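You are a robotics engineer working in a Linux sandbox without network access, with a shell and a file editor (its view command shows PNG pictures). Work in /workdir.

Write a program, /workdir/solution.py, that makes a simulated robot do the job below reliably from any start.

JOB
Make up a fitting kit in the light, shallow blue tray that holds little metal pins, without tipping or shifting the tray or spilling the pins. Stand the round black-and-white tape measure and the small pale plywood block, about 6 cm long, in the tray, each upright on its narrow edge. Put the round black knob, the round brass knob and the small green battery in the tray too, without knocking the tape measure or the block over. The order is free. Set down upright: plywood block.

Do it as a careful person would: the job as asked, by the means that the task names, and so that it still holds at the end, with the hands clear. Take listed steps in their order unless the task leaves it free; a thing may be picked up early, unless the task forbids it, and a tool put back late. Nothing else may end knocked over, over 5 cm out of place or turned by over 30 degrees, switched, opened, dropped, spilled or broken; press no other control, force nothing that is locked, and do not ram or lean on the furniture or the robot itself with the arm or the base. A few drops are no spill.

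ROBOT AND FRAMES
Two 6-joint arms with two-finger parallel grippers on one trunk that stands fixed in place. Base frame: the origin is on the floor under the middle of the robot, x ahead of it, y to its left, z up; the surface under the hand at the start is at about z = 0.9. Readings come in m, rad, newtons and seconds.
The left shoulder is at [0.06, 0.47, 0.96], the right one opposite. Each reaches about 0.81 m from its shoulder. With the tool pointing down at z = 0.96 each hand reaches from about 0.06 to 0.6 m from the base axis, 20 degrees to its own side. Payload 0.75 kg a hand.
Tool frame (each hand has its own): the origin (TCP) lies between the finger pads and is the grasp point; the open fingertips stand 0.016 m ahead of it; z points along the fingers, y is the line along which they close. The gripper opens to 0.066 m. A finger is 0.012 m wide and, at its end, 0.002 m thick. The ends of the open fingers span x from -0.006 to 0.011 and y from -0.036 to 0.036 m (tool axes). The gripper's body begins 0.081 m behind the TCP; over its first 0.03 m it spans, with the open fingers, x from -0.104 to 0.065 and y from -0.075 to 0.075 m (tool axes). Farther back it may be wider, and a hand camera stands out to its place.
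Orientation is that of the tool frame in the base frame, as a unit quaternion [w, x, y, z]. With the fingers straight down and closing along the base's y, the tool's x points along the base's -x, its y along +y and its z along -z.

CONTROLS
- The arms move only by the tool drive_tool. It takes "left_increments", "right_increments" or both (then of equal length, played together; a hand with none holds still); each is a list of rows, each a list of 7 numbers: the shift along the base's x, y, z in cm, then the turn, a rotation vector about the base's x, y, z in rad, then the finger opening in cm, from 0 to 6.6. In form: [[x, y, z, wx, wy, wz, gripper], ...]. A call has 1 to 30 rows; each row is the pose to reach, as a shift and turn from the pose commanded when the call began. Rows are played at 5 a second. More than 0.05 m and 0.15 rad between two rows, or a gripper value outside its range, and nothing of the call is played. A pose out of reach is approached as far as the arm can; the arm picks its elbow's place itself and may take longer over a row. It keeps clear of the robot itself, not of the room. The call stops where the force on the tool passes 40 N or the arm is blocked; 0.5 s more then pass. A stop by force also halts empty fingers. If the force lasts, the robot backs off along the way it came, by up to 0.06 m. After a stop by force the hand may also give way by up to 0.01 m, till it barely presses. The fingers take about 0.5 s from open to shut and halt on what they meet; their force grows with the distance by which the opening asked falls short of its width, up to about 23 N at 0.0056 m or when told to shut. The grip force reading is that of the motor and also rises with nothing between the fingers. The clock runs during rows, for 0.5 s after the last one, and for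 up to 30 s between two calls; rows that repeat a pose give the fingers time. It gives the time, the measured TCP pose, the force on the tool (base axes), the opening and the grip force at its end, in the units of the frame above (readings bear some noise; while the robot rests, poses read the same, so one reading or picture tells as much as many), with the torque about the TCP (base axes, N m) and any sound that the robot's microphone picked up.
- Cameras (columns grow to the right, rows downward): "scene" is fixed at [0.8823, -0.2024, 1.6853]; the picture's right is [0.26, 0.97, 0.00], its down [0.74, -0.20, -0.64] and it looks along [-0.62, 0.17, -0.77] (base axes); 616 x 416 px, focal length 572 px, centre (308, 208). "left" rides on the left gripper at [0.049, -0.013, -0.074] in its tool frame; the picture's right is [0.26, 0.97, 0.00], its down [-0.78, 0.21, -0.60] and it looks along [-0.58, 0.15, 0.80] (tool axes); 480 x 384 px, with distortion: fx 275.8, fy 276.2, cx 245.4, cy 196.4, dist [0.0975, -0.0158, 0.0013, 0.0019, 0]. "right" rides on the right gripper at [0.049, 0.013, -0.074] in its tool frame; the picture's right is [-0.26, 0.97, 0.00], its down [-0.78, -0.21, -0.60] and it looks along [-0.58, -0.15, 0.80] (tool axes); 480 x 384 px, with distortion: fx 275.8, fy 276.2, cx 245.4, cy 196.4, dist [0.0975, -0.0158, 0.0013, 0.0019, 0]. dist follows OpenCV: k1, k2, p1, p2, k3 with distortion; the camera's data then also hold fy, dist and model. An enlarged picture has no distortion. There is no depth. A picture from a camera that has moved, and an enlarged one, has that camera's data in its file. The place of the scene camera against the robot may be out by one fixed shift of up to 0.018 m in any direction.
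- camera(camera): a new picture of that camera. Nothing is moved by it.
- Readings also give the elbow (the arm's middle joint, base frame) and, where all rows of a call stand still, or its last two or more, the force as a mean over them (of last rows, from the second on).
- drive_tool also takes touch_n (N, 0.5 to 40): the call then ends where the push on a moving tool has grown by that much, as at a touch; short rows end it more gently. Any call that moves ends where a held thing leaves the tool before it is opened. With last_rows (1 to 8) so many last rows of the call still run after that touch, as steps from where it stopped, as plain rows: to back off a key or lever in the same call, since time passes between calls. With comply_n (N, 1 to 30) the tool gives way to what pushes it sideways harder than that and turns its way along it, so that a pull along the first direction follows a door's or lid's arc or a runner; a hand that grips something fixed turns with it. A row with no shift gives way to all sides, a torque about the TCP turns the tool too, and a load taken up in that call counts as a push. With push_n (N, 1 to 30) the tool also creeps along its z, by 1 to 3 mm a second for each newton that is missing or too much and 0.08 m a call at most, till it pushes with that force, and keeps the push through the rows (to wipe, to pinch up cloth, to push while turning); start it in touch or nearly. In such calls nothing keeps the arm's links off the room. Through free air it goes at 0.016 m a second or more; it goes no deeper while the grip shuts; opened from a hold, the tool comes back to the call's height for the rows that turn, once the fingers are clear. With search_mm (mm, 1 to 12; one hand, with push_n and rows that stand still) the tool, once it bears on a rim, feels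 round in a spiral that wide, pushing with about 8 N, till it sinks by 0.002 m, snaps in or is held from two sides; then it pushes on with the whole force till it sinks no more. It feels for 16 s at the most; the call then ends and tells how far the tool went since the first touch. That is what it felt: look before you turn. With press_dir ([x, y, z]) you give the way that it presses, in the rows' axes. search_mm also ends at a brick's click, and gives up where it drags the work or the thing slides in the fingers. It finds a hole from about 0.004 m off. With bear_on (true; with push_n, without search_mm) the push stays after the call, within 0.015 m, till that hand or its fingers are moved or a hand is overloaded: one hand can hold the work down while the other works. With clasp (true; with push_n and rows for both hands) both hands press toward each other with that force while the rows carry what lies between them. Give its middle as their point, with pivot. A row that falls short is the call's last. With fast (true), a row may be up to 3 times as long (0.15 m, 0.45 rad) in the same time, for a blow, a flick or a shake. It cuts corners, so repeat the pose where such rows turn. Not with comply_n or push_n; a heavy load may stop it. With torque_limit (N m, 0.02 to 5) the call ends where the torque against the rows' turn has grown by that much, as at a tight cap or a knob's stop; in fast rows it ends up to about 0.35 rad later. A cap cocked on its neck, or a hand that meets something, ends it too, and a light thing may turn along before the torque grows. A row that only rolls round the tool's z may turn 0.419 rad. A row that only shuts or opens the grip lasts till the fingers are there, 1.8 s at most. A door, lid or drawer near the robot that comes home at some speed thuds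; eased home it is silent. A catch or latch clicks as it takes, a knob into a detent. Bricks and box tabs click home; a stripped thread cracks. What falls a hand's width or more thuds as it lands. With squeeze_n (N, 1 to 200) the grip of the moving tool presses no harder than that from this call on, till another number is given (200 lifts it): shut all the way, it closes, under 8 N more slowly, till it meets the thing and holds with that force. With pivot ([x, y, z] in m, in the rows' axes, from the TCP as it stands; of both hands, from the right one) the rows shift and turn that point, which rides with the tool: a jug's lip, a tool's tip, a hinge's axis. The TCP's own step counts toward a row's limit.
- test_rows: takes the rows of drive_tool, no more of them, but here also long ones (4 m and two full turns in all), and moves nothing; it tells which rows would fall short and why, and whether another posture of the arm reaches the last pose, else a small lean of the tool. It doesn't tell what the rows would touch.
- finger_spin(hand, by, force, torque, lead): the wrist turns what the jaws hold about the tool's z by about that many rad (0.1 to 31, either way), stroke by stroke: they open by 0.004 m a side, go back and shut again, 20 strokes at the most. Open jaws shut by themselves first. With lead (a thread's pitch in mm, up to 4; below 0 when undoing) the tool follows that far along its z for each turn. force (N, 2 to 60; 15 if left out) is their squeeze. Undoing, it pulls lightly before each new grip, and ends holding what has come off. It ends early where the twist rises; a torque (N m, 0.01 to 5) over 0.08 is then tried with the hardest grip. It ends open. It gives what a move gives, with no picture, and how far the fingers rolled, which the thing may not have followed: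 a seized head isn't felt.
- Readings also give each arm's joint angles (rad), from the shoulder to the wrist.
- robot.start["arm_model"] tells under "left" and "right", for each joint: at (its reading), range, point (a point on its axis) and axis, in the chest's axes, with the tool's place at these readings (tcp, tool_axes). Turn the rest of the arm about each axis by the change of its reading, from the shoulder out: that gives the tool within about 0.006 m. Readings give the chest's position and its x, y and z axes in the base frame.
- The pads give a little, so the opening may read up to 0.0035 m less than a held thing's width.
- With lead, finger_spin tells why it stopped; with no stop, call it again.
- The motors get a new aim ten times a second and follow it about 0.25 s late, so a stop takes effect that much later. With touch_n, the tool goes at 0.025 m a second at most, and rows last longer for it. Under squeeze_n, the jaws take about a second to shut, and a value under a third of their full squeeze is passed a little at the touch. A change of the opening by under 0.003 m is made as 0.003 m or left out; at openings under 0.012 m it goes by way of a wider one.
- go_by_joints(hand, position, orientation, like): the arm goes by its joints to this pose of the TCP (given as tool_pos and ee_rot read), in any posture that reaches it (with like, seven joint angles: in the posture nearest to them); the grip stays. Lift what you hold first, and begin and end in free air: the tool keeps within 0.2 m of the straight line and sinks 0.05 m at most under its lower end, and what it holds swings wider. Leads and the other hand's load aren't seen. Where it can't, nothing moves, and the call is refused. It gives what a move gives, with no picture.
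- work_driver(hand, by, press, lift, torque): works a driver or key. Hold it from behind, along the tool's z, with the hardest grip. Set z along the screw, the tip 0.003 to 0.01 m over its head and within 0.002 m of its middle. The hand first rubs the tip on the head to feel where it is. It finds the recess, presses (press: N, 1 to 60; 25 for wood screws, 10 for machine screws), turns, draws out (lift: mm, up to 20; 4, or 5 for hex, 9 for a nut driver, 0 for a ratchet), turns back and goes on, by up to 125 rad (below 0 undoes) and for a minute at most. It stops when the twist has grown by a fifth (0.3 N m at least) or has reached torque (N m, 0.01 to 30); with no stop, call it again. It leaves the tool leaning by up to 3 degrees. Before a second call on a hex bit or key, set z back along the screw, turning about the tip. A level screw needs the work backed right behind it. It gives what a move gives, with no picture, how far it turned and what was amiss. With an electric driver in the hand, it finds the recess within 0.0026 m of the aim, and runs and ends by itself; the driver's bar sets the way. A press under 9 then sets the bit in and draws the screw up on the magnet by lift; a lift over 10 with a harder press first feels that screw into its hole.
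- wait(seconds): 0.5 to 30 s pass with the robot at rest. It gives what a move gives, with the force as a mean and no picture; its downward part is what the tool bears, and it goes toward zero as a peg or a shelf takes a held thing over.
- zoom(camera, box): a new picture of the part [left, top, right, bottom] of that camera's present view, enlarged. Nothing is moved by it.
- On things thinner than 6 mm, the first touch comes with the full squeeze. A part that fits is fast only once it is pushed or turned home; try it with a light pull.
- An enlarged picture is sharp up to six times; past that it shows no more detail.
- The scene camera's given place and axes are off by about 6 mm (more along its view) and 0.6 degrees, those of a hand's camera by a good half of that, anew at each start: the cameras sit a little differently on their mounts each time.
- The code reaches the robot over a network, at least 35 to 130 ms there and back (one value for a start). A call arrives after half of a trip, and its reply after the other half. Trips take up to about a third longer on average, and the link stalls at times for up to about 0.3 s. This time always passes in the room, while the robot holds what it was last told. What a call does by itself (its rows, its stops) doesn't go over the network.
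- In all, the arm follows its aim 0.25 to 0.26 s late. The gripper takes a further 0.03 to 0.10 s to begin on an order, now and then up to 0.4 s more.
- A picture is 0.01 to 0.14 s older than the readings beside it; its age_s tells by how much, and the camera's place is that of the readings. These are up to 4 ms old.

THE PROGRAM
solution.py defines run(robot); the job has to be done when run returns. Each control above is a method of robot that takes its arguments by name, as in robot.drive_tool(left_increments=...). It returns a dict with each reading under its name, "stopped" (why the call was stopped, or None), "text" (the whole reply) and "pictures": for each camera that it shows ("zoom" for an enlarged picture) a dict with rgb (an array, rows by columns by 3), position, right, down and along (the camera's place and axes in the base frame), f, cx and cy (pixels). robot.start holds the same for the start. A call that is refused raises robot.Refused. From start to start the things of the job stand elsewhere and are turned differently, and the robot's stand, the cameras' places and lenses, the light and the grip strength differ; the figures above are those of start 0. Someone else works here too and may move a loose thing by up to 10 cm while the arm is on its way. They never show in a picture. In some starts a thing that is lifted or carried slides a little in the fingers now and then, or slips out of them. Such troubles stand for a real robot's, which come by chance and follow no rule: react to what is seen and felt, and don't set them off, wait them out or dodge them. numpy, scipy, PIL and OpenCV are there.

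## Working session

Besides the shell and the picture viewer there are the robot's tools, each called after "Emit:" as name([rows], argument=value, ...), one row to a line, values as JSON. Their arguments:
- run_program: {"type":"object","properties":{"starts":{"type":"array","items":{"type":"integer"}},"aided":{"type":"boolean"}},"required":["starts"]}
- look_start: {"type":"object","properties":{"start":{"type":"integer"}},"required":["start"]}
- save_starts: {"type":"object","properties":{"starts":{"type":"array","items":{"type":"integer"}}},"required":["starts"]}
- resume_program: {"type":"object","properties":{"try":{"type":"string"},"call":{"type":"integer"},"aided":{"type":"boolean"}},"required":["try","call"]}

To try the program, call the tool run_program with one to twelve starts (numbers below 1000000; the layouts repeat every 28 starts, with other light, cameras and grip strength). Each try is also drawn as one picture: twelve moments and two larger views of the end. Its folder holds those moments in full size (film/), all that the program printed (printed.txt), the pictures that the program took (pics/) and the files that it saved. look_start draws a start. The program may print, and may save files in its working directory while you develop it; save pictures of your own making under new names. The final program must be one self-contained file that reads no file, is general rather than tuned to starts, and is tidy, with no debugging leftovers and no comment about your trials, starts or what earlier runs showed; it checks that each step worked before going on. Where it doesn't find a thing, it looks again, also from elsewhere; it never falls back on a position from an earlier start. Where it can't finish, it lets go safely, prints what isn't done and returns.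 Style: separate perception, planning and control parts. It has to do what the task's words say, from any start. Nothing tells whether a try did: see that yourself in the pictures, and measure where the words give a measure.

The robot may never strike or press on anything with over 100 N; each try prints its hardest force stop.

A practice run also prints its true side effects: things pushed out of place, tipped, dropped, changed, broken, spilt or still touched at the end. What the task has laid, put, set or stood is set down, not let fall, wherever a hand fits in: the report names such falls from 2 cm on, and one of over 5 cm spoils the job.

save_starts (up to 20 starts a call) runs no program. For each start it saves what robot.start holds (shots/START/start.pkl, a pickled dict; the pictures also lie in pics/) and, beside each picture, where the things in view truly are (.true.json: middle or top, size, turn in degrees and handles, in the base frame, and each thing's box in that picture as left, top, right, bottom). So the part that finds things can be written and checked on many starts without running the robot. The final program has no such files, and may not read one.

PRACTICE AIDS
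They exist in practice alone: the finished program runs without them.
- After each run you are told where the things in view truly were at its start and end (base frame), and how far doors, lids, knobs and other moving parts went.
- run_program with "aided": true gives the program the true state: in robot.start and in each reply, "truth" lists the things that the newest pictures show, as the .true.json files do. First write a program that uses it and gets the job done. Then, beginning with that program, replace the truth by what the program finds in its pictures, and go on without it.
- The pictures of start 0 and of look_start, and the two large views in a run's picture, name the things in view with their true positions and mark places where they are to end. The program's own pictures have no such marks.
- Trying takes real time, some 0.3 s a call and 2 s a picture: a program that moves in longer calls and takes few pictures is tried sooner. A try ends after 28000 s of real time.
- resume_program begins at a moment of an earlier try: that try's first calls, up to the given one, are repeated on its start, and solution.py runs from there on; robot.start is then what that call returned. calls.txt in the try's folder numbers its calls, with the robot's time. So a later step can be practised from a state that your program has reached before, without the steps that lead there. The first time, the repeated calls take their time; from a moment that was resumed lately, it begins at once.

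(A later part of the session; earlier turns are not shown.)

```bash
cd /workdir && cat src/60_arm.py
```

```text
# ======================================================================================
# Control, part 1: one arm.
# Each soft joint sags under the arm's weight and trails its command by its friction, so the
# command has to lead it by that much, and to let up once it has arrived.
# ======================================================================================

class Setback(Exception):
    """A step did not work out."""


class Halted(Setback):
    """The robot has cut a move short."""


class Arm:
    GIVE = np.array([5, 7, 4.4, 25, 11, 40]) * 1e-3  # rad per N m
    ROW_TIME = 0.2
    TURN_RADIUS = 0.22  # a turn takes as long as a shift along an arc of this radius

    def __init__(self, robot, survey, hand):
        self.robot, self.survey, self.hand = robot, survey, hand
        self.kinematics = survey.kinematics[hand]
        self.opening = FULL_OPENING
        self.load, self.load_pose, self.load_width = None, None, 0.0
        self.trim = np.zeros((2, 6))  # learnt extra lead of each joint, going down and going up
        self.aim = self.read(robot.start)

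    @property
    def pose(self):
        return self.survey.tool_pose(self.hand, self.joints)

    @property
    def slipped(self):
        return self.load is not None and self.width < self.load_width - 6 * MM

    def read(self, reply):
        """Take in the readings; gives the commanded joint angles that the motors' torques speak of."""
        self.joints = self.kinematics.from_reading(reply[f"{self.hand}_joint angles"])
        self.width = reply[f"{self.hand}_width"]
        _, points, axes = self.kinematics.chain(self.joints)
        force = reply.get(f"{self.hand}_mean force", reply[f"{self.hand}_wrist_force"])
        torques = np.cross(axes, points[4] - points) @ force + axes @ reply[f"{self.hand}_wrist_torque"]
        return self.joints - self.GIVE * torques - self.sag(self.joints)

    def sag(self, joints, load=None):
        """How far the joints give under the load, and under that part of the arm's mass which the motors don't offset."""
        tool, points, axes = self.kinematics.chain(joints)
        masses = ((0.3, points[2], 2), (0.19, points[4], 3), (0.27, tool[:3] @ [-0.015, 0, -0.11, 1], 6),
                  (load.mass if load else 0.0, tool[:3, 3], 6))
        return self.GIVE * sum((axes * np.cross(place - points, -9.81 * mass * UP)).sum(1) * (np.arange(6) < bearers)
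                               for mass, place, bearers in masses)

    def lead(self, joints, directions):
        """How far the command must be from the joints to keep them going in these directions (0 for at rest)."""
        reach = length((self.kinematics.chain(joints)[1][4] - self.kinematics.shoulder)[:2])
        down = self.trim[0] - np.array([1.7, 12 + 28 * reach, 7.5, 2.7, 4, 2]) * 1e-3
        up = self.trim[1] + np.array([1.7, 7 + 15 * reach, 7.5, 2.7, 4, 2]) * 1e-3
        return np.select([directions < 0, directions > 0], [down, up], self.trim.mean(0)) - self.sag(joints, self.load)

    def drive(self, aims):
        """Play the joint aims as rows, with rows put in wherever a step would be too long."""
        poses, steps = [self.kinematics.forward(self.aim)], [self.aim]
        for aim in aims:
            twist = twist_between(poses[-1], self.kinematics.forward(aim))
            count = 1 + int(max(length(twist[:3]) / 0.045, length(twist[3:]) / 0.135))
            steps += list(np.linspace(steps[-1], aim, count + 1)[1:])
            poses += [self.kinematics.forward(step) for step in steps[-count:]]
        for first in range(0, len(steps) - 1, 30):
            rows = [[*map(float, twist_between(poses[first], pose) * [100, 100, 100, 1, 1, 1]), round(self.opening * 100, 3)]
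                    for pose in poses[first + 1:first + 31]]
            try:
                reply = self.robot.drive_tool(**{f"{self.hand}_increments": rows})
            except self.robot.Refused as refusal:
                raise Setback(f"the {self.hand} arm refused a move ({refusal})") from refusal
            felt, sent = self.read(reply), steps[first + len(rows)]
            self.aim = felt if reply["stopped"] else sent + 0.1 * (felt - sent)
            if self.slipped:
                raise Setback(f"the {self.load.name} slipped out of the fingers")
            if reply["stopped"]:
                raise Halted(f"the {self.hand} arm was stopped ({reply['stopped']})")

    def staggered(self, path):
        """Where the arm is stretched, the friction of shoulder and elbow turning against each other reads as a force
        that would stop it. There the path is changed so that they take turns, first the one that raises the hand."""
        for before, after in zip([self.joints, *path], path):
            step = after - before
            if step[1] * step[2] > 0 or min(map(self.kinematics.bend, (before, after))) > STRETCHED:
                yield after
                continue
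            count = 1 + int(abs(step[2]) / 0.07)
            lowering = np.maximum(step, 0) * [0, 1, 1, 0, 0, 0] / count
            lowering[4] = -lowering.sum()
            for joints in np.linspace(before, after, count + 1)[1:]:
                yield from (joints - lowering, joints - lowering, joints, joints)

    def pull_along(self, path):
        """Lead the joints along the path and let up at its end; gives the directions in which they arrived."""
        path, leads, reached, directions = np.array(list(self.staggered(path))), [], self.joints, np.zeros(6)
        for joints in path:
            moves = np.abs(joints - reached) > 7e-4
            if moves[1:3].any() and self.kinematics.bend(joints) < STRETCHED:
                directions[1:3] = 0
            directions, reached = np.where(moves, np.sign(joints - reached), directions), np.where(moves, joints, reached)
            leads.append(self.lead(joints, directions))
        aims = path + leads
        self.drive([self.joints + leads[0], *aims, aims[-1], aims[-1], path[-1] + self.lead(path[-1], np.zeros(6))])
        return directions

    def follow(self, poses, speed, learn=True):
        """Go through the true tool poses, easing in and out. Without `learn`, the end may be held up by a touch."""
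        poses = np.array([self.pose, *poses])
        twists = np.array([twist_between(a, b) for a, b in zip(poses, poses[1:])])
        marks = np.append(0, np.cumsum(np.maximum(length(twists[:, :3]), self.TURN_RADIUS * length(twists[:, 3:])) + 1e-9))
        count = 2 + int(marks[-1] / (speed * self.ROW_TIME))
        paces = np.minimum(np.minimum(np.arange(count) + 0.6, np.arange(count, 0, -1) - 0.4), 2)
        waypoints = np.vstack([self.joints, self.survey.joints_for(self.hand, poses[1:])])
        path = np.array([np.interp(np.cumsum(paces) / paces.sum() * marks[-1], marks, angles) for angles in waypoints.T]).T
        for tries_left in range(4, -1, -1):
            try:
                directions = self.pull_along(path)
                break
            except Halted:
                if not tries_left or self.kinematics.bend(self.joints) > STRETCHED + 0.15:
                    raise
                path = path[length(path - self.joints).argmin():]
        if learn:
            short = np.clip(path[-1] - self.joints, -0.006, 0.006)
            self.trim = np.clip(self.trim + 0.25 * short * [directions < 0, directions > 0], -0.012, 0.012)

    def go(self, goal, speed, learn=True):
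        """Go straight to the goal; gives the shift that is still missing."""
        start = self.pose
        twist = twist_between(start, goal)
        self.follow([twisted(start, twist * share) for share in np.linspace(0, 1, 9)[1:]], speed, learn)
        return (goal - self.pose)[:3, 3]

    def descend(self, goal, speed, tolerance):
        """Go down to the goal; gives whether the tool got there, neither held up nor pushed aside."""
        missing = self.go(goal, speed)
        return length([*missing[:2], min(missing[2], 0)]) < tolerance

    def settle(self, goal):
        for _ in range(4):
            if length((goal - self.pose)[:3, 3] * [1, 1, 0.4]) < 1.3 * MM:
                return
            self.go(goal, 0.04)

    def touch_down(self, goal, deepest):
        """Lower the tool toward the goal and on, step by step, till something holds it up."""
        for depth in np.arange(1.5 * MM, deepest, 3 * MM):
            height = self.pose[2, 3]
            short = -self.go(shifted(goal, -depth * UP), 0.02, learn=False)[2]
            if short > 2 * MM and height - self.pose[2, 3] < 1.2 * MM:
                return

    def set_opening(self, opening):
        self.opening = float(np.clip(opening, 0, FULL_OPENING))
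        self.drive([self.aim] * 3)

    def let_go(self, opening):
        """Stop pressing, so that the hand stays where it is, and open the fingers."""
        self.load = None
        self.drive([self.joints + self.lead(self.joints, np.zeros(6))] * 2)
        self.set_opening(opening)
```

```bash
cd /workdir && python - <<'E'
from PIL import Image
import glob
d='runs/022_start324/pics/'
names=['076_left','077_zoom','078_zoom','084_left','085_zoom','086_zoom','088_zoom','089_zoom','090_zoom','091_zoom','092_zoom','101_zoom']
W,H=400,320
sheet=Image.new('RGB',(W*4,H*3))
from PIL import ImageDraw
for i,n in enumerate(names):
    im=Image.open(d+n+'.png').convert('RGB'); im.thumbnail((W,H))
    ImageDraw.Draw(im).text((3,3),n,fill=(255,255,0))
    sheet.paste(im,((i%4)*W,(i//4)*H))
sheet.save('work/a.png')
E
```

```text
(no output)
```

View /workdir/work/a.png

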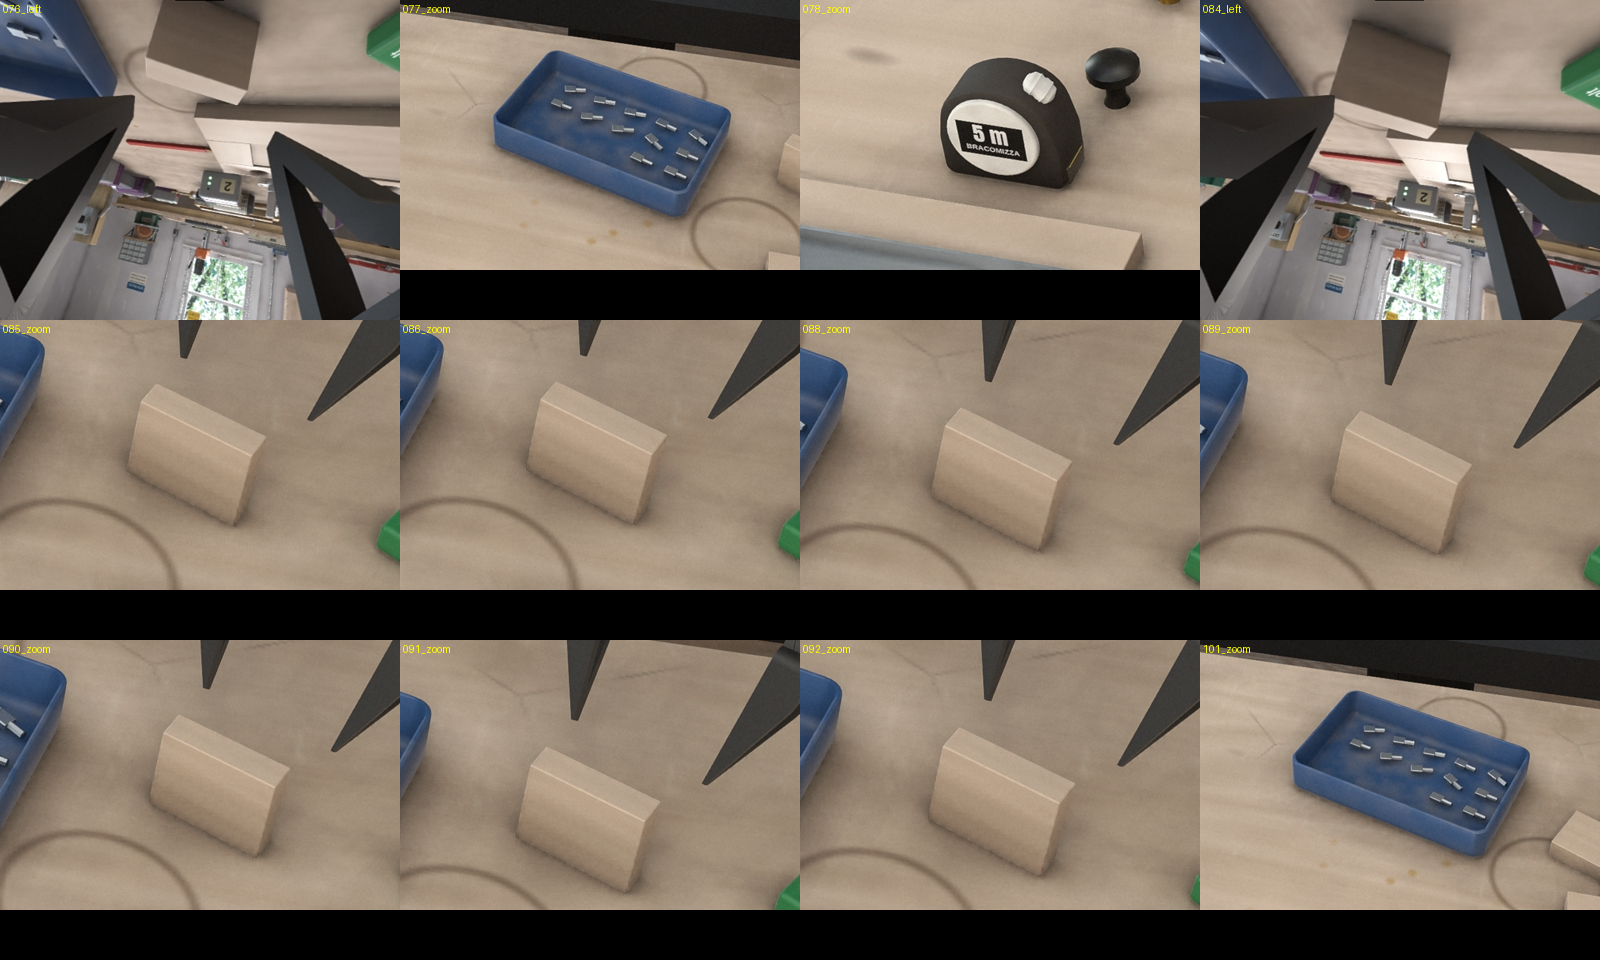

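```bash
cd /workdir && cat src/40_lookout.py
```

```text
# ======================================================================================
# Perception, part 3: taking pictures and keeping track of the tray, its pins and the things.
# ======================================================================================

WORK_AREA = grid([0.34, 0.6], [0.0, 0.26, -0.26, 0.52, -0.52], [BENCH_Z])  # centres of squares that cover the arms' reach
WORK_SPAN = 0.13
GOOD_MATCH, FAIR_MATCH = 0.72, 0.45
LEAST_CREDIT = 0.67
LEVEL_SPREAD = [0.05, 0.05, 0.3 * MM, 0.2 * DEG, 0.2 * DEG, 0.5]
LOOSE_SPREAD = [0.05, 0.05, 4 * MM, 6 * DEG, 6 * DEG, 0.5]
NUDGE_SPREAD = [1.5 * MM, 1.5 * MM, 0.3 * MM, 0.2 * DEG, 0.2 * DEG, 0.8 * DEG]
SET_DOWN_SPREAD = [3 * MM, 3 * MM, 1.5 * MM, 4 * DEG, 4 * DEG, 4 * DEG]
SLID_SPREAD = [3.5 * MM, 0.5 * MM, 4.5 * MM, 0.7 * DEG, 0.4 * DEG, 1 * DEG]  # this and the next in the tool's axes
SWUNG_SPREAD = [4 * MM, 0.5 * MM, 4 * MM, 1 * DEG, 8 * DEG, 1.5 * DEG]
LEAST_DOUBT = np.diag(np.square([0.7 * MM] * 3 + [0.7 * DEG] * 3))
PAD = np.array([2.5, 0, 6]) * MM  # the middle of the finger pads in the tool's frame
TRAY_WALLS = tray_walls()
TRAY_RIM = np.vstack([np.linspace(*wall.corners[[1, -1]], 21) for wall in TRAY_WALLS.parts])
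HAND_BODIES = {hand: hand_body(hand) for hand in HANDS}


def bench_colour_of(picture):
    pixels = picture["rgb"][::2, ::2].reshape(-1, 3).astype(float)
    warm = pixels[(pixels[:, 0] > pixels[:, 2]) & (pixels[:, 2] > 0.65 * pixels[:, 0])]
    pixels = warm if len(warm) > 1000 else pixels
    ranked = pixels[np.argsort(pixels.sum(1))]
    return np.median(ranked[int(0.6 * len(ranked)):int(0.9 * len(ranked))], axis=0)


def best_fit(view, shape, guess, doubt, others):
    """Fit close to the guess and, unless that is plainly right, also more widely and from either side of it."""
    units = np.repeat([1, shape.radius], 3)
    variances, directions = np.linalg.eigh(doubt * np.outer(units, units))
    spreads = np.sqrt(np.maximum(variances, 0))
    best = fit_shape(view, shape, guess, doubt, others, np.clip(2 * spreads[-1], 3 * MM, 5 * MM))
    for k, side in ((5, 0), *((k, side) for k in (5, 4, 3) for side in (1.3, -1.3))):
        if best.least_support > 0.95 or spreads[k] < 2.5 * MM:
            break
        start = twisted(guess, side * spreads[k] * directions[:, k] / units)
        match = fit_shape(view, shape, start, doubt, others, min(2 * spreads[-1], 0.3 * shape.radius))
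        match = fit_shape(view, shape, match.pose, doubt, others, 0.07 * shape.radius)
        if match.quality > best.quality + 0.01:
            best = match
    return best


def tray_margin(tray_pose, points):
    """How far the points are inside the tray's walls, seen from above."""
    local = (points - tray_pose[:3, 3]) @ tray_pose[:3, :2]
    return np.minimum(TRAY_HALF[0] - np.abs(local[..., 0]), TRAY_HALF[1] - np.abs(local[..., 1])) - WALL


class FloorMap:
    """What lies on a level patch of ground, cell by cell, as far as pictures have shown it."""

    def __init__(self, half_size, height, step):
        self.step, self.half_size = step, np.array(half_size)
        ranges = [np.arange(-half, half + step / 2, step) for half in half_size]
        self.cells = grid(*ranges, [height]).reshape(len(ranges[0]), -1, 3)
        self.seen, self.marked = np.zeros((2,) + self.cells.shape[:2])
        self.distances = np.zeros(self.cells.shape[:2])

    def update(self, view, pose, others, find_marks):
        """Add a picture. The newer and the sharper it is, the more it counts."""
        points = transform(pose, self.cells)
        shows = view.shows(points.reshape(-1, 3), others).reshape(self.seen.shape)
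        shows = ndimage.binary_erosion(shows, iterations=2, border_value=1)
        marks = find_marks(view.sample(view.project(points)), shows)
        rays = points[shows] - view.eye
        weights = np.minimum(view.focal[0] * self.step * rays[:, 2] ** 2 / length(rays) ** 3, 1) ** 2
        self.seen[shows] = 0.8 * self.seen[shows] + weights
        self.marked[shows] = 0.8 * self.marked[shows] + weights * marks[shows]
        doubtful = ndimage.binary_opening(self.marked > 0.35 * self.seen) | ndimage.binary_erosion(self.seen == 0, iterations=8)
        self.distances = ndimage.distance_transform_edt(np.pad(~doubtful, 1, constant_values=doubtful.any()))[1:-1, 1:-1] * self.step

    def room(self, pose, points):
        """How far the points are from anything that lies there, or might lie there unseen."""
        local = (points - pose[:3, 3]) @ pose[:3, :2]
        cells = np.clip(np.round((local + self.half_size) / self.step), 0, np.array(self.seen.shape) - 1).astype(int)
        return self.distances[cells[..., 0], cells[..., 1]]


def find_pins(colours, shows):
    """Pins are sharp-edged specks, paler or greyer than the smooth blue floor, and wider than the glints along its walls."""
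    red = colours[..., 0][tuple(ndimage.distance_transform_edt(~shows, return_distances=False, return_indices=True))]
    floor = ndimage.grey_opening(ndimage.grey_closing(red, 3), 17)
    edges = ndimage.gaussian_gradient_magnitude(np.log(red + 0.08), 0.8) > 0.09
    specks = (red > 1.5 * floor + 0.1) | (ndimage.binary_closing(edges, iterations=3) & (red > floor))
    return ndimage.binary_dilation(np.pad(specks[9:-9, 9:-9], 9), iterations=9, mask=specks)


def find_clutter(colours, shows):
    """Anything that is not the bench's colour, and the edges of boards that are. Thin stains don't count."""
    grey = ndimage.grey_closing(colours.mean(-1), 4)
    edges = ndimage.gaussian_gradient_magnitude(np.log(grey + 0.05), 0.8) > 0.05
    return ndimage.binary_dilation(edges & shows) | ~has_colour(colours, "wood") | (grey < 0.6)


class Lookout:
    def __init__(self, robot, survey, arms):
        self.robot, self.survey, self.arms = robot, survey, arms
        self.tray, self.things = Thing("tray", [tray_shape()]), kit_things()
        self.pins = FloorMap(TRAY_HALF - 5 * MM, FLOOR_HEIGHT + 3 * MM, 1 * MM)
        self.bench = None
        self.bench_colours = {camera: bench_colour_of(robot.start["pictures"][camera]) for camera in ("scene", *HANDS)}
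        self.finger_support = dict.fromkeys(HANDS, 0.5)
        self.overview = View(robot.start["pictures"]["scene"], self.bench_colours["scene"], survey.scene_pose)

    def resting(self, apart_from=None):
        return [thing for thing in self.things if thing.stay and thing is not apart_from]

    def in_tray(self, thing):
        return bool(thing.stay and tray_margin(self.tray.pose, thing.middle) > 4 * MM
                    and tray_margin(self.tray.pose, transform(thing.pose, thing.shape.corners)).min() > -WALL)

    def occluders(self, thing):
        walls = [(TRAY_WALLS, self.tray.pose)] if self.tray.stay and thing is not self.tray else []
        loads = [(arm.load.shape, arm.pose @ arm.load_pose) for arm in self.arms.values() if arm.load not in (None, thing)]
        return walls + loads + [(other.shape, other.pose) for other in self.resting(thing)]

    def view_of(self, picture, camera):
        source = (camera, self.arms[camera].joints if camera in HANDS else None)
        fixtures = [(finger_pair(arm.width), arm.pose) for arm in self.arms.values()]
        for hand, arm in self.arms.items():
            if hand != camera:
                fixtures += [(HAND_BODIES[hand], arm.pose), (arm_links(*arm.kinematics.chain(arm.joints)[1][1:4]), np.eye(4))]
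        return View(picture, self.bench_colours[camera], self.survey.camera_pose(source), source, fixtures)

    def hand_view(self, hand):
        """A new picture from the hand. Where the open fingers show well, they tell how the camera is mounted."""
        picture = self.robot.camera(camera=hand)["pictures"][hand]
        if self.arms[hand].width > FULL_OPENING - 2 * MM:
            view = View(picture, self.bench_colours[hand], self.survey.mounts[hand])
            doubt = np.diag(np.square([3 * MM] * 3 + [0.15 * DEG] * 3))
            match = best_fit(view, finger_pair(self.arms[hand].width), np.eye(4), doubt, ())
            if match.support > self.finger_support[hand] + 0.02:
                self.finger_support[hand], self.survey.mounts[hand] = match.support, inverse(match.pose) @ view.pose
        return self.view_of(picture, hand)

    def scene_view(self, centre, span):
        """An enlarged scene picture of what is within `span` of the centre; None if that is out of its sight."""
        self.overview.pose = self.survey.camera_pose(("scene", None))
        pixels, size = self.overview.project(centre + grid([-span, span], [-span, span], [-0.01, 0.06])), self.overview.size
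        low, high = np.maximum(pixels.min(0), 0), np.minimum(pixels.max(0), size)
        if (high - low < 10).any():
            return None
        extent = np.round(size * max(((high - low) / size).max(), 1 / 5.5))
        corner = np.clip(np.round((low + high - extent) / 2), 0, size - extent)
        reply = self.robot.zoom(camera="scene", box=[int(edge) for edge in (*corner, *(corner + extent))])
        return self.view_of(reply["pictures"]["zoom"], "scene")

    def close_up(self, shape, pose):
        return self.scene_view(pose[:3, 3], shape.radius + 0.01)

    def over_tray(self, thing, pose):
        return bool(thing is not self.tray and self.tray.stay and tray_margin(self.tray.pose, pose[:3, 3]) > 0)

    def leans_on_tray(self, thing, match):
        if thing is self.tray or not self.tray.stay or tilt_of(match.pose) < 17 * DEG:
            return False
        rim = transform(inverse(match.pose) @ self.tray.pose, TRAY_RIM)
        return abs(np.maximum(match.shape.low - rim, rim - match.shape.high).max(1).min()) < 6 * MM

    def credit(self, thing, match):
        """How far a match at a new place may be believed. Edges that run only one way are likely something else's,
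        and a thing neither hangs in the air nor leans without a support."""
        height = transform(match.pose, match.shape.corners)[:, 2].min() - BENCH_Z
        usual_tilt = 45 if self.leans_on_tray(thing, match) else 12 if self.over_tray(thing, match.pose) else 4.5
        oddness = max(tilt_of(match.pose) / (usual_tilt * DEG), abs(height) / (28 * MM))
        return match.quality - (match.support - match.least_support) / 2 - np.interp(oddness, [1, 2.5], [0, 0.25])

    def settle_on(self, thing, fits, level=False):
        """Begin a new stay of the thing where these (view, match) have it, in the stance from which it is least tilted."""
        for _, match in fits:
            if thing is self.tray and thing.stay and match.pose[:3, 0] @ thing.pose[:3, 0] < 0:
                match.pose = match.pose @ level_pose((0, 0, 0), np.pi)
        first = fits[0][1]
        uprights = first.shape.like_turns @ first.shape.upright
        frames = [(shape, frame) for shape in thing.stances for frame in uprights @ inverse(shape.upright)]
        thing.shape, frame = min(frames, key=lambda pair: round(tilt_of(first.pose @ pair[1]), 3))
        fits, pose = [(view, match.told_as(thing.shape, frame)) for view, match in fits], first.pose @ frame
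        axes = pose[:3, :3] if self.leans_on_tray(thing, fits[0][1]) else turn_about(2, yaw_of(pose))
        ground = BENCH_Z + FLOOR_HEIGHT * self.over_tray(thing, pose)
        expected = make_pose([*pose[:2, 3], ground - min((thing.shape.corners @ axes[2]).min(), 0)], axes)
        thing.stay = self.survey.begin_stay(expected, LEVEL_SPREAD if level or thing is self.tray else LOOSE_SPREAD)
        for view, match in fits:
            self.survey.add(view, thing.stay, match)

    def confirm(self, thing, view, may_have_moved=True):
        """Whether the thing shows about where it should be; None if the picture can't tell.
        Outlines are hard to make out in the tray, and black ones against anything dark."""
        others = self.occluders(thing)
        if view is None:
            return None
        view.pose = self.survey.camera_pose(view.source)
        if not view.can_tell(thing.shape, thing.pose, others):
            return None
        doubt = self.survey.doubt(view.source, thing.stay) + LEAST_DOUBT
        match = best_fit(view, thing.shape, thing.pose, 3 * doubt, others)
        if match.quality < GOOD_MATCH:
            return None if match.quality > FAIR_MATCH and (thing.shape.colour == "black" or self.over_tray(thing, thing.pose)) else False
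        misfit = twist_between(thing.pose, match.pose)
        if misfit @ np.linalg.solve(doubt + match_doubt(view, match), misfit) < 30:
            self.survey.add(view, thing.stay, match)
        elif self.credit(thing, match) < LEAST_CREDIT:
            return False
        elif may_have_moved:
            self.settle_on(thing, [(view, match)])
        else:
            return None
        return True

    def examine(self, thing, find, hand_views, doubt):
        """Fit a find anew, in a close-up and in those hand views that can tell. Gives its worth and the (view, match).
        Much on a bench looks like wood from one side, so for wood every view has to agree."""
        others, views = self.occluders(thing), [self.close_up(find.shape, find.pose), *hand_views]
        fits = [(view, best_fit(view, find.shape, find.pose, doubt, others))
                for view in views if view and view.can_tell(find.shape, find.pose, others)]
        good = [(view, match) for view, match in fits if self.credit(thing, match) > LEAST_CREDIT and match.share_in_view > 0.45]
        if not good or (find.shape.colour == "wood" and len(good) < len(fits)):
            return 0.0, []
        discord = length((good[0][1].pose - good[-1][1].pose)[:3] @ [*find.shape.middle, 1])
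        return np.mean([self.credit(thing, match) for _, match in fits]) - np.interp(discord, [12 * MM, 30 * MM], [0, 0.5]), good

    def search(self, thing, places, span, level=False):
        """Look for the thing around the centre of each (view, centre); with `level`, only upright on the bench."""
        places = [(view, centre) for view, centre in places if view]
        for view, _ in places:
            view.pose = self.survey.camera_pose(view.source)
        others, stances = self.occluders(thing), thing.stances[:1] if level else thing.stances
        walls = yaw_of(self.tray.pose) + np.arange(4) * np.pi / 2 if self.tray.stay and not level else []
        finds = [find for view, centre in places for find in search_for_shape(view, stances, centre, span, others, walls)]
        hand_views = [view for view, _ in places if view.source[0] != "scene"]
        best, examined = (FAIR_MATCH, []), []
        for find in sorted(finds, key=lambda find: -self.credit(thing, find)):
            if len(examined) == 6 or self.credit(thing, find) < 0.3 or best[0] > max(0.9, self.credit(thing, find)):
                break
            if not any(find.repeats(other) for other in examined):
                examined.append(find)
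                best = max(best, self.examine(thing, find, hand_views, FOUND_DOUBT if level else TUMBLED_DOUBT), key=lambda pair: pair[0])
        if best[1]:
            self.settle_on(thing, best[1], level)
        return bool(best[1])

    def search_bench(self, things, level):
        """Look for these things all over the work area with the scene camera."""
        places = [(self.scene_view(centre, WORK_SPAN + 0.05), centre) for centre in WORK_AREA] if things else []
        return [thing for thing in things if not self.search(thing, places, WORK_SPAN, level)]

    def track(self, thing, hand_view=None, closely=False):
        """Bring a thing's pose up to date; gives whether it is still where it was, as far as can be told.
        With a hand in the way, a small thing is not searched for, and is reported missing from a place only once.
        With `closely`, unless the hand's view bears it out, every stance is tried anew: from one side, some look alike."""
        shape, stay = thing.shape, thing.stay
        scene_view, centre = self.close_up(shape, stay.pose), np.append(stay.pose[:2, 3], BENCH_Z)
        verdicts = [self.confirm(thing, scene_view)]
        verdicts.append(self.confirm(thing, hand_view, may_have_moved=not verdicts[0]))
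        if thing is self.tray:
            for view, verdict in zip((scene_view, hand_view), verdicts):
                if verdict:
                    self.pins.update(view, thing.pose, self.occluders(None), find_pins)
        if closely and not verdicts[1]:
            verdicts.append(self.search(thing, [(scene_view, centre), (hand_view, centre)], 20 * MM) or None)
        if False in verdicts and True not in verdicts:
            stay.confirmed, stay.misses = False, stay.misses + 1
            if hand_view is None or thing is self.tray:
                self.search(thing, [(self.scene_view(centre, WORK_SPAN + shape.radius), centre), (hand_view, centre)], WORK_SPAN)
            if thing.stay is stay:
                return stay.misses > 1
        change = twist_between(stay.pose, thing.pose) * np.repeat([1, 0 if shape.symmetry == ROUND else shape.radius], 3)
        return thing.shape is shape and length(change) < 5 * MM

    def track_all(self, hand=None):
        """Track the tray and every resting thing; gives those that are no longer where they were."""
        hand_view = self.hand_view(hand) if hand else None
        return [thing for thing in (self.tray, *self.resting()) if not self.track(thing, hand_view)]

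    def fit_load(self, arm, views, spread):
        """How well the views bear out that the load has moved in the fingers by about this spread; and its pose if so."""
        shape, pose, supports = arm.load.shape, arm.pose @ arm.load_pose, []
        to_load = lever(pose[:3, 3] - transform(arm.pose, PAD[None])[0]) @ np.kron(np.eye(2), arm.pose[:3, :3])
        doubt = to_load @ np.diag(np.square(spread)) @ to_load.T
        for view in views:
            match = best_fit(view, shape, pose, doubt + LEAST_DOUBT, self.occluders(arm.load))
            supports.append(match.support if match.share_in_view > 0.2 else 0.0)
            if supports[-1] > GOOD_MATCH:
                gain = doubt @ np.linalg.inv(doubt + match_doubt(view, match) + LEAST_DOUBT * (view.source[0] == "scene"))
                pose, doubt = twisted(pose, gain @ twist_between(pose, match.pose)), doubt - gain @ doubt
        return np.mean(supports), pose

    def track_load(self, arm):
        """See how the thing sits in the fingers now. It may have slid; a swing has to show plainly to be believed."""
        views = [view for view in (self.close_up(arm.load.shape, arm.pose @ arm.load_pose), self.hand_view(arm.hand)) if view]
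        (slid_support, slid), (swung_support, swung) = (self.fit_load(arm, views, spread) for spread in (SLID_SPREAD, SWUNG_SPREAD))
        arm.load_pose = inverse(arm.pose) @ (swung if swung_support > slid_support + 0.08 else slid)

    def expect(self, thing, pose):
        """Note that the thing has been let go at this pose, and that the tray may have felt it."""
        thing.stay = self.survey.begin_stay(pose, SET_DOWN_SPREAD)
        tray_pose = level_pose([*self.tray.pose[:2, 3], BENCH_Z], yaw_of(self.tray.pose))
        self.tray.stay = self.survey.begin_stay(tray_pose, NUDGE_SPREAD)

    def map_bench(self):
        """See anew what lies on the bench."""
        self.bench = FloorMap(np.abs(WORK_AREA[:, :2]).max(0), BENCH_Z, 2.5 * MM)
        for centre in WORK_AREA[:3]:
            view = self.scene_view(centre + [0.05, 0, 0], WORK_SPAN + 0.05)
            if view:
                self.bench.update(view, np.eye(4), self.occluders(None), find_clutter)
```

```bash
cd /workdir && cat work/replay.py; echo ------; cat work/rec.py; echo ------; cat work/dev.py
```

```text
from lib import *
class Fake:
    def __init__(s,st): s.start=st; s.queue=[]
    def camera(s,**k): return s.queue.pop(0)
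    def zoom(s,**k): return s.queue.pop(0)
def dec(o):
    for p in o.get('pictures',{}).values():
        if 'rgb' not in p: p['rgb']=cv2.imdecode(p['png'],1)
    return o
def runs(args): return sum([sorted(glob.glob('../runs/'+a),key=lambda s:(len(s),s)) for a in args],[])
def replay(run):
    """yields (n,i,L,lookout,truth) with the lookout set to the newest logged estimate"""
    L=loadq(run)
    if len(L)<150: return
    r=Fake(dec(L[0][2])); job=Job(r); lk=job.lookout; sv=job.survey; n=-1; T={}; ready=False; by={t.name:t for t in [lk.tray]+lk.things}; lk.by=by; lk.job=job
    for i,(name,k,o) in enumerate(L):
        n+=name!='note'
        for x in o.get('truth',[]):
            if x['name'] in NAMES and 'centre' in x: T[NAMES[x['name']]]=x
        if name=='drive_tool':
            for a in job.arms.values(): a.read(o)
        if name=='note' and k['tag']=='track':
            ready=True; sv.errors=k['errors'].copy(); sv.mounts=dict(k['mounts']); lk.finger_support=dict.fromkeys(HANDS,2)
            for t in by.values(): t.stay=None
            for a,(s,P,c) in k['est'].items(): by[a].shape=by[a].stances[s]; by[a].stay=Stay(P,P,None,c)
            lk.off=(lk.tray.pose-tpose(T['tray']))[:3,3] if 'tray' in T else np.zeros(3)
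        if name=='note' and k['tag']=='transfer': cur=k
        if name=='note' and k['tag']=='open':
            a=job.arms[k['hand']]
            if k['to']==0: a.load=by[cur['name']]; a.load.stay=None; a.load_pose=inverse(cur['grip']); lk.grip=cur['grip']
            else: a.load=None
        if ready: yield n,i,L,lk,T
def showfit(v,shape,pose,oc,size=300,label=''):
    ol=v.outline(shape,pose,oc); mid=transform(pose,shape.middle[None])[0]; c=v.project(mid); sc=v.pixels_per_metre(mid); r=min(sc*shape.radius*1.25,230); k=size/2/r
    tol=max(1,.5*MM*sc); im=cv2.warpAffine(np.clip(v.image**.7*[210,200,190],0,255).astype(np.uint8),np.array([[k,0,size/2-k*c[0]],[0,k,size/2-k*c[1]]]),(size,size),flags=cv2.INTER_CUBIC)
    if len(ol.pixels):
        off,f=v.edge_offsets(ol,int(2*tol+.5))
        for u,a,b in zip(ol.pixels,off,f): cv2.circle(im,tuple(((u-c)*k+size/2).round().astype(int)),1,(0,255,0) if b and abs(a)<1.2*tol else (255,200,0) if b else (255,0,0),-1)
    cv2.putText(im,label,(2,12),0,.42,(255,255,0),1); return im
------

# ---- dev recorder ----
import pickle as _pk, time as _tm
class _Rec:
    def __init__(s, r):
        s._r=r; s.start=r.start; s.Refused=r.Refused; s._f=open('log.pkl','wb'); s._n=0
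        s._put('start',{},r.start)
    def _put(s,n,k,o):
        o=dict(o)
        if 'pictures' in o:
            import cv2
            P={}
            for c,p in dict(o['pictures']).items():
                p=dict(p); p['png']=cv2.imencode('.png',p.pop('rgb'))[1]; P[c]=p
            o['pictures']=P
        _pk.dump((n,k,o),s._f); s._f.flush(); s._n+=1
    def note(s,tag,**k): s._put('note',dict(tag=tag,**k),{})
    def __getattr__(s,n):
        f=getattr(s._r,n)
        def g(**k):
            t=_tm.time(); o=f(**k); s._put(n,dict(k,_real=_tm.time()-t),o); return o
        return g
------

# ---- dev hooks ----
_run=run
def run(robot):
    r=_Rec(robot); t0=_tm.time(); c0=_tm.process_time()
    def wrap(cls,name,before=None,after=None):
        f=getattr(cls,name); f=getattr(f,'_orig',f)
        def g(self,*a,**k):
            if before: before(self,*a,**k)
            o=f(self,*a,**k)
            if after: after(o,self,*a,**k)
            return o
        g._orig=f; setattr(cls,name,g)
    est=lambda lk:{t.name:(t.stances.index(t.shape),t.pose.copy(),t.stay.confirmed) for t in [lk.tray]+lk.things if t.stay}
    wrap(Lookout,'track_all',after=lambda o,s,h=None:r.note('track',hand=h,est=est(s),errors=s.survey.errors.copy(),mounts=dict(s.survey.mounts),moved=[t.name for t in o]))
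    wrap(Lookout,'confirm',after=lambda o,s,t,v,**k:r.note('confirm',name=t.name,cam=v and v.source[0],ok=o))
    wrap(Lookout,'search',after=lambda o,s,t,*a,**k:r.note('search',name=t.name,ok=o,est=est(s).get(t.name)))
    wrap(Lookout,'track_load',before=lambda s,a:r.note('load0',load=a.load_pose),after=lambda o,s,a:r.note('load',name=a.load.name,tool=a.pose,load=a.load_pose,width=a.width))
    wrap(Job,'carry_out',before=lambda s,t:r.note('transfer',name=t.thing.name,hand=t.grip.hand,grip=t.grip.pose,source=t.source,target=t.target,into=t.into_tray,pins=np.uint8(s.lookout.pins.distances/MM),layout=[(k.thing.name,k.pose,k.cost) for k in s.planner.layout]))
    wrap(Job,'release',before=lambda s,a:r.note('release',name=a.load.name,tool=a.pose,load=a.load_pose,width=a.width))
    wrap(Arm,'follow',after=lambda o,s,poses,speed,learn=True:r.note('move',hand=s.hand,err=twist_between(poses[-1],s.pose),speed=speed,learn=learn,trim=s.trim.copy(),pose=s.pose))
    wrap(Arm,'set_opening',after=lambda o,s,w:r.note('open',hand=s.hand,to=w,width=s.width))
    try: _run(r)
    except Exception:
        import traceback; print(traceback.format_exc()[-1500:])
    r.camera(camera='scene'); print('real',round(_tm.time()-t0),'cpu',round(_tm.process_time()-c0))
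```

```bash
cd /workdir && cat src/20_view.py
```

```text
# ======================================================================================
# Perception, part 1: finding a shape in one picture.
# Colours are reckoned as multiples of the bench's colour, which takes out light and cast.
# ======================================================================================

# Per colour: the mix of red, green and blue that drops on leaving it, and the least drop that counts.
EDGE_CUES = {
    "blue": ((-1, 0, 1), 0.06),
    "green": ((-0.5, 1, -0.5), 0.05),
    "brass": ((1, 0, -1), 0.07),
    "black": ((-0.15, -0.25, -0.6), 0.06),
    "white": ((0.15, 0.25, 0.6), 0.12),
    "wood": (None, 0.014),
}
MAP_MARGIN = 50
FOUND_DOUBT = np.diag(np.square([8 * MM, 8 * MM, 4 * MM, 2 * DEG, 2 * DEG, 10 * DEG]))
TUMBLED_DOUBT = np.diag(np.square([6 * MM, 6 * MM, 5 * MM, 10 * DEG, 10 * DEG, 10 * DEG]))


def has_colour(pixels, colour):
    red, green, blue = np.moveaxis(pixels, -1, 0)
    if colour == "blue":
        return (blue > 1.6 * red) & (blue > 1.2 * green) & (blue - red > 0.14)
    if colour == "green":
        return (green > 1.3 * red) & (green > 1.15 * blue) & (green > 0.15)
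    if colour == "brass":
        return (blue < 0.68 * green) & (green > 0.6 * red) & (red > 0.85 * green) & (red > 0.3)
    if colour == "black":
        return (pixels.max(-1) < 0.6) & (blue - red < 0.16) & (blue > 0.9 * red - 0.01) & (green < 1.15 * blue + 0.02)
    return (red > 0.3) & (blue > 0.68 * red) & (blue < 1.3 * red) & (green > 0.8 * red) & (green < 1.2 * red)


def edge_cues(pixels, colour):
    """Channels in which an edge of that colour shows. Glossy black is told from dark blue and green by their hue."""
    mix = EDGE_CUES[colour][0]
    if mix is None:
        return pixels
    cues = [pixels @ np.float32(mix)]
    if colour == "black":
        red, other = pixels[..., 0], pixels[..., 1:].max(-1)
        cues.append(-0.9 * np.maximum((other - red) / (other + red + 0.15), 0))
    return np.stack(cues, -1)


def edge_strength(drops, colour):
    """How plainly these drops of the cues mark an edge; from 1 on it counts. Wood may be lighter or darker than the bench."""
    mix, least = EDGE_CUES[colour]
    return (np.hypot(drops.mean(-1), 0.7 * (drops[..., 0] - drops[..., 2])) if mix is None else drops.max(-1)) / least


class View:
    """A picture with its lens, and the best estimate of where it was taken from."""

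    def __init__(self, picture, bench_colour, pose, source=None, fixtures=()):
        self.image = picture["rgb"].astype(np.float32) / np.float32(bench_colour)
        self.size = np.array(self.image.shape[1::-1])
        self.focal = np.array([picture["f"], picture.get("fy", picture["f"])])
        self.centre = np.array([picture["cx"], picture["cy"]]) - 0.5
        self.distortion = np.array(picture.get("dist", np.zeros(5)), float)
        self.pose = pose
        self.source = source  # the camera's name and its arm's joint readings
        self.fixtures = fixtures  # (shape, pose) of the robot's own parts

    @property
    def eye(self):
        return self.pose[:3, 3]

    def project(self, points):
        local = (points - self.eye) @ self.pose[:3, :3]
        x, y = np.moveaxis(local[..., :2] / np.maximum(local[..., 2:], 1e-4), -1, 0)
        k1, k2, p1, p2, _ = self.distortion
        a, b = np.clip(x, -1.2, 1.2), np.clip(y, -1.2, 1.2)
        square = a * a + b * b
        gain = 1 + square * (k1 + k2 * square)
        return self.centre + self.focal * np.stack([x * gain + 2 * p1 * a * b + p2 * (square + 2 * a * a),
                                                    y * gain + 2 * p2 * a * b + p1 * (square + 2 * b * b)], -1)

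    def on_level(self, pixels, z):
        """The points at height z that show at these pixels; those above the horizon come out far away."""
        flat = ((pixels - self.centre) / self.focal).reshape(-1, 1, 2)
        flat = cv2.undistortPoints(flat, np.eye(3), self.distortion)[:, 0]
        rays = np.c_[flat, np.ones(len(flat))] @ self.pose[:3, :3].T
        return self.eye + rays * ((z - self.eye[2]) / np.minimum(rays[:, 2:], -1e-3))

    def frames(self, pixels, border=3):
        return ((pixels >= border) & (pixels <= self.size - 1 - border)).all(-1)

    def pixels_per_metre(self, point):
        return self.focal[0] / max((point - self.eye) @ self.pose[:3, 2], 0.03)

    def sample(self, pixels):
        table = np.float32(pixels).reshape(len(pixels), -1, 2)
        colours = cv2.remap(self.image, table, None, cv2.INTER_LINEAR, borderMode=cv2.BORDER_REPLICATE)
        return colours.reshape(pixels.shape[:-1] + (3,))

    def shows(self, points, others, colour=None):
        """Which points are in the picture, with no other (shape, pose) in front, and none of that colour behind."""
        shows = self.frames(self.project(points))
        for shape, pose in [*self.fixtures, *others]:
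            local = transform(inverse(pose), np.vstack([self.eye, points]))
            entry = shape.entry(local[0], local[1:], 1.5 * MM)
            shows &= np.isinf(entry) if shape.colour == colour else entry > 1
        return shows

    def outline(self, shape, pose, others=(), samples=130):
        eye = transform(inverse(pose), self.eye[None])[0]
        spacing = 2 * np.pi * shape.radius / samples
        points, tangents, colours = shape.outline(eye, spacing)
        points, tangents = transform(pose, points), tangents @ pose[:3, :3].T
        shows = self.shows(points, others, shape.colour)
        points, tangents, colours = points[shows], tangents[shows], colours[shows]
        pixels = self.project(points)
        steps = (self.project(points + 0.01 * spacing * tangents) - pixels) * 100
        extents = np.maximum(length(steps), 1e-6)
        return Outline(points, pixels, steps[:, ::-1] * [1, -1] / extents[:, None], extents, colours,
                       shows.mean() if len(shows) else 0.0)

    def can_tell(self, shape, pose, others):
        """Whether enough of the shape would show at this pose, and large enough, to judge by."""
        return self.pixels_per_metre(pose[:3, 3]) * shape.radius > 19 and self.outline(shape, pose, others).share_in_view > 0.4

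    def edge_offsets(self, outline, reach):
        """How far (pixels, along its normal) the likeliest edge is from each point, and whether there is one."""
        across = np.arange(-reach - 3, reach + 4)
        drops = np.zeros((len(outline.pixels), len(across)))
        for colour in np.unique(outline.colours):
            chosen = outline.colours == colour
            normals = outline.normals[chosen, None, None]
            along = np.arange(-5, 6) if colour == "wood" else np.arange(-1, 2)
            profiles = self.sample(outline.pixels[chosen, None, None] + normals * across[:, None, None]
                                   + normals[..., ::-1] * [1, -1] * along[:, None]).mean(2)
            changes = ndimage.correlate1d(edge_cues(profiles, colour), [0.3, 0.7, 0, -0.7, -0.3], axis=1)
            if colour == "black":  # it may be the lighter of two blacks
                both_black = ndimage.minimum_filter1d(has_colour(profiles, colour), 7, axis=1)
                changes[both_black, 0] = np.abs(changes[both_black, 0])
            drops[chosen] = edge_strength(changes, colour)
        before, here, after = drops[:, 2:-4], drops[:, 3:-3], drops[:, 4:-2]
        merit = np.minimum(here, 4 + 0.1 * here) * np.exp(-(across[3:-3] / reach) ** 2)
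        merit *= (here >= before) & (here > after) & (here > 1)
        best = np.arange(len(merit)), merit.argmax(1)
        bend = np.minimum(before[best] - 2 * here[best] + after[best], -1e-6)
        return across[3:-3][best[1]] + np.clip((before[best] - after[best]) / (2 * bend), -1, 1), merit[best] > 0

    def search_maps(self, colour, shrink):
        """For 16 directions of the outward normal, how much each pixel of the shrunk picture looks like an
        edge of that colour; and which pixels have the colour."""
        small = cv2.resize(self.image, None, fx=1 / shrink, fy=1 / shrink, interpolation=cv2.INTER_AREA)
        cues, margin = edge_cues(small, colour), (MAP_MARGIN, MAP_MARGIN + 1)
        y, x = np.mgrid[-6:7, -6:7]
        maps = np.zeros((16,) + small.shape[:2], np.float32)
        for index, angle in enumerate(np.arange(8) * np.pi / 8):
            across, along = x * np.cos(angle) + y * np.sin(angle), y * np.cos(angle) - x * np.sin(angle)
            kernel = -across * np.exp(-across ** 2 / 1.3 - along ** 2 / (18 if colour == "wood" else 3))
            drops = cv2.filter2D(cues, -1, kernel / kernel[kernel > 0].sum()).reshape(cues.shape)
            if colour == "wood":
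                drops -= cv2.blur(drops, (9, 9))
            maps[index], maps[index + 8] = (np.clip(edge_strength(side * drops, colour) / 2 - 0.2, 0, 1) for side in (1, -1))
        maps *= maps > 0.8 * maps.max(0)
        return ([np.pad((cv2.dilate(m, None) + cv2.blur(m, (3, 3))) / 2, margin) for m in maps],
                np.pad(np.float32(has_colour(small, colour)), margin))

    def colour_share(self, shape, pose, others):
        """The share of the shape's main part that shows in its own colour."""
        points = transform(pose, shape.patches(transform(inverse(pose), self.eye[None])[0]))
        points = points[self.shows(points, others)]
        return has_colour(self.sample(self.project(points)), shape.colour).mean() if len(points) else 0.0


@dataclass
class Outline:
    points: np.ndarray
    pixels: np.ndarray
    normals: np.ndarray
    extents: np.ndarray
    colours: np.ndarray
    share_in_view: float


@dataclass
class Match:
    """A shape's pose as one picture has it, and what that picture tells about twists of this pose."""
    shape: Shape
    pose: np.ndarray
    information: np.ndarray
    support: float  # the share of its outline that lies on edges
    least_support: float  # the same for the edges of the direction that fares worst
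    colour_share: float
    share_in_view: float

    @property
    def quality(self):
        return self.support * min(1.0, self.colour_share / 0.7) * min(1.0, 0.7 + self.share_in_view / 2)

    def repeats(self, other):
        """Whether the other match has the same shape in nearly the same place."""
        apart = transform(self.pose @ self.shape.like_turns, self.shape.corners) - transform(other.pose, self.shape.corners)
        return self.shape is other.shape and length(apart).mean(1).min() < 5 * MM

    def told_as(self, shape, frame):
        """The same match for another stance of the thing, which has this frame within the present one."""
        pose = self.pose @ frame
        back = lever((self.pose - pose)[:3, 3])
        return replace(self, shape=shape, pose=pose, information=back.T @ self.information @ back)


def fit_shape(view, shape, guess, doubt, others, reach):
    """Slide the shape's outline onto edges within `reach` of it; `doubt` is the covariance of the guess's twist."""
    pose, swell = guess, 0.0
    scale = view.pixels_per_metre(transform(guess, shape.middle[None])[0])
    tolerance = max(1.0, 0.5 * MM * scale)
    prior = np.linalg.inv(block_diag(doubt, (0.25 * tolerance) ** 2))
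    for share in (1, 0.6, 0.35, 0.2, 0):
        outline = view.outline(shape, pose, others)
        if len(outline.points) < 12:
            return Match(shape, guess, np.zeros((6, 6)), 0.0, 0.0, 0.0, 0.0)
        window = int(np.clip(share * reach * scale, 2 * tolerance + 0.5, 30))
        offsets, found = view.edge_offsets(outline, window)
        by_shift = np.stack([((view.project(outline.points + 1e-5 * axis) - outline.pixels) * outline.normals).sum(1)
                             for axis in np.eye(3)], 1) / 1e-5
        slopes = np.c_[by_shift, np.cross(outline.points - pose[:3, 3], by_shift), np.ones(len(offsets))]
        worth = np.minimum(outline.extents / (8 * tolerance), 1) * found / (0.3 * tolerance) ** 2
        gone, step = np.append(twist_between(guess, pose), swell), np.zeros(7)
        for width in np.geomspace(window, max(0.7 * tolerance, window / 5), 5):
            weights = worth / (1 + ((offsets - swell - slopes @ step) / width) ** 2) ** 2
            normal = slopes.T @ (slopes * weights[:, None])
            step = np.linalg.solve(normal + prior, slopes.T @ (weights * (offsets - swell)) - prior @ gone)
        close = found & (np.abs(offsets - slopes[:, :6] @ step[:6]) < 1.2 * tolerance)
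        pose, swell = twisted(pose, step), swell + step[6]
    information = normal[:6, :6] - np.outer(normal[6, :6], normal[6, :6]) / (normal[6, 6] + prior[6, 6])
    by_direction = outline.extents * np.cos(bearing(outline.normals) - np.arange(0, 180, 10)[:, None] * DEG) ** 2 + 1e-6
    return Match(shape, pose, information, np.average(close, weights=outline.extents), min(by_direction @ close / by_direction.sum(1)),
                 view.colour_share(shape, pose, others), outline.share_in_view)


def scan_for_shape(view, search_maps, shape, poses, within):
    """Slide the outlines of the poses, all at one spot, over the picture, as far as `within` metres on
    their level. Gives the best (score, shape, pose) for each."""
    middle = transform(poses[0], shape.middle[None])[0]
    shrink = max(1, round(shape.radius * view.pixels_per_metre(middle) / 24))
    around = view.project(middle + within * np.c_[grid([-1, 1], [-1, 1]), np.zeros(4)])
    low, high = np.maximum(around.min(0), 0) // shrink, np.minimum(around.max(0), view.size - 1) // shrink
    if (high <= low).any() or (middle - view.eye) @ view.pose[:3, 2] < 2 * shape.radius:
        return []
    (left, top), (width, height) = low.astype(int), (high - low + 1).astype(int)
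    maps, coloured = search_maps(shape.colour, shrink)
    allowed = cv2.blur(coloured, (25, 25))[top + MAP_MARGIN:, left + MAP_MARGIN:][:height, :width].ravel() > 0.1
    if not allowed.any():
        return []
    places = view.on_level((grid(np.arange(height), np.arange(width))[:, ::-1] + low + 0.5) * shrink - 0.5, middle[2])
    allowed = allowed & (np.abs(places - middle).max(1) <= within)

    def weighted_mean(layers, pixels, weights):
        corners = np.clip(np.round((pixels - view.project(middle)) / shrink), -MAP_MARGIN, MAP_MARGIN) + low + MAP_MARGIN
        return sum(weight * layer[y:y + height, x:x + width]
                   for weight, layer, (x, y) in zip(np.float32(weights / weights.sum()), layers, corners.astype(int))).ravel()

    results = []
    for pose in poses:
        eye = transform(inverse(pose), view.eye[None])[0]
        points, tangents, colours = shape.outline(eye, shape.radius / 9)
        points, tangents = transform(pose, points[colours == shape.colour]), tangents[colours == shape.colour] @ pose[:3, :3].T
        pixels = view.project(points)
        steps = view.project(points + 1e-4 * tangents) - pixels
        directions = np.round(np.arctan2(-steps[:, 0], steps[:, 1]) * 8 / np.pi).astype(int) % 16
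        scores = weighted_mean([maps[direction] for direction in directions], pixels, length(steps)) * allowed
        patches = shape.patches(eye)
        patches = view.project(transform(pose, patches[np.linspace(0, len(patches) - 1, 24).astype(int)]))
        scores *= np.minimum(0.3 + weighted_mean([coloured] * len(patches), patches, np.ones(len(patches))), 1)
        results.append((scores.max(), shape, shifted(pose, places[scores.argmax()] - middle)))
    return results


def attitudes(shape, walls):
    """Poses in which the shape may rest on the origin: level at any turn, or propped on walls that run at these turns."""
    level = turn_about(2, [0.0] if shape.symmetry == ROUND else np.arange(0, 360 / shape.symmetry, 10) * DEG)
    yaws, tilts, quarters = grid(walls, np.arange(24, 45, 10) * DEG, np.arange(4 // shape.symmetry) * np.pi / 2).T
    propped = turn_about(2, yaws) @ turn_about(0, tilts) @ turn_about(2, quarters)
    axes = np.vstack([level, propped[np.ptp(propped[:, 2] @ shape.corners.T, axis=1) > RIM_HEIGHT + 5 * MM]])
    return make_pose(-(axes[:, 2] @ shape.corners.T).min(1, keepdims=True) * UP, axes)


def search_for_shape(view, stances, centre, span, others, walls):
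    """The likeliest matches for a thing that rests within `span` of the centre, turned any way."""
    cells = int(np.ceil(span / (0.075 * length(centre - view.eye) + 5 * MM)))
    offsets = (2 * np.arange(cells) + 1 - cells) * span / cells
    search_maps, matches = cache(view.search_maps), []
    for shape in stances:
        hits = [hit for spot in centre + grid(offsets, offsets, [0.0])
                for hit in scan_for_shape(view, search_maps, shape, shifted(attitudes(shape, walls), spot), 1.1 * span / cells)]
        tried = []
        for score, _, pose in sorted(hits, key=lambda hit: -hit[0]):
            if score < 0.2 or len(tried) == 6:
                break
            if all(length(twist_between(pose, other) * [100, 100, 100, 4, 4, 4]) > 1 for other in tried):
                tried.append(pose)
                matches.append(fit_shape(view, shape, pose, TUMBLED_DOUBT if tilt_of(pose) > DEG else FOUND_DOUBT, others, 6 * MM))
    return matches
```

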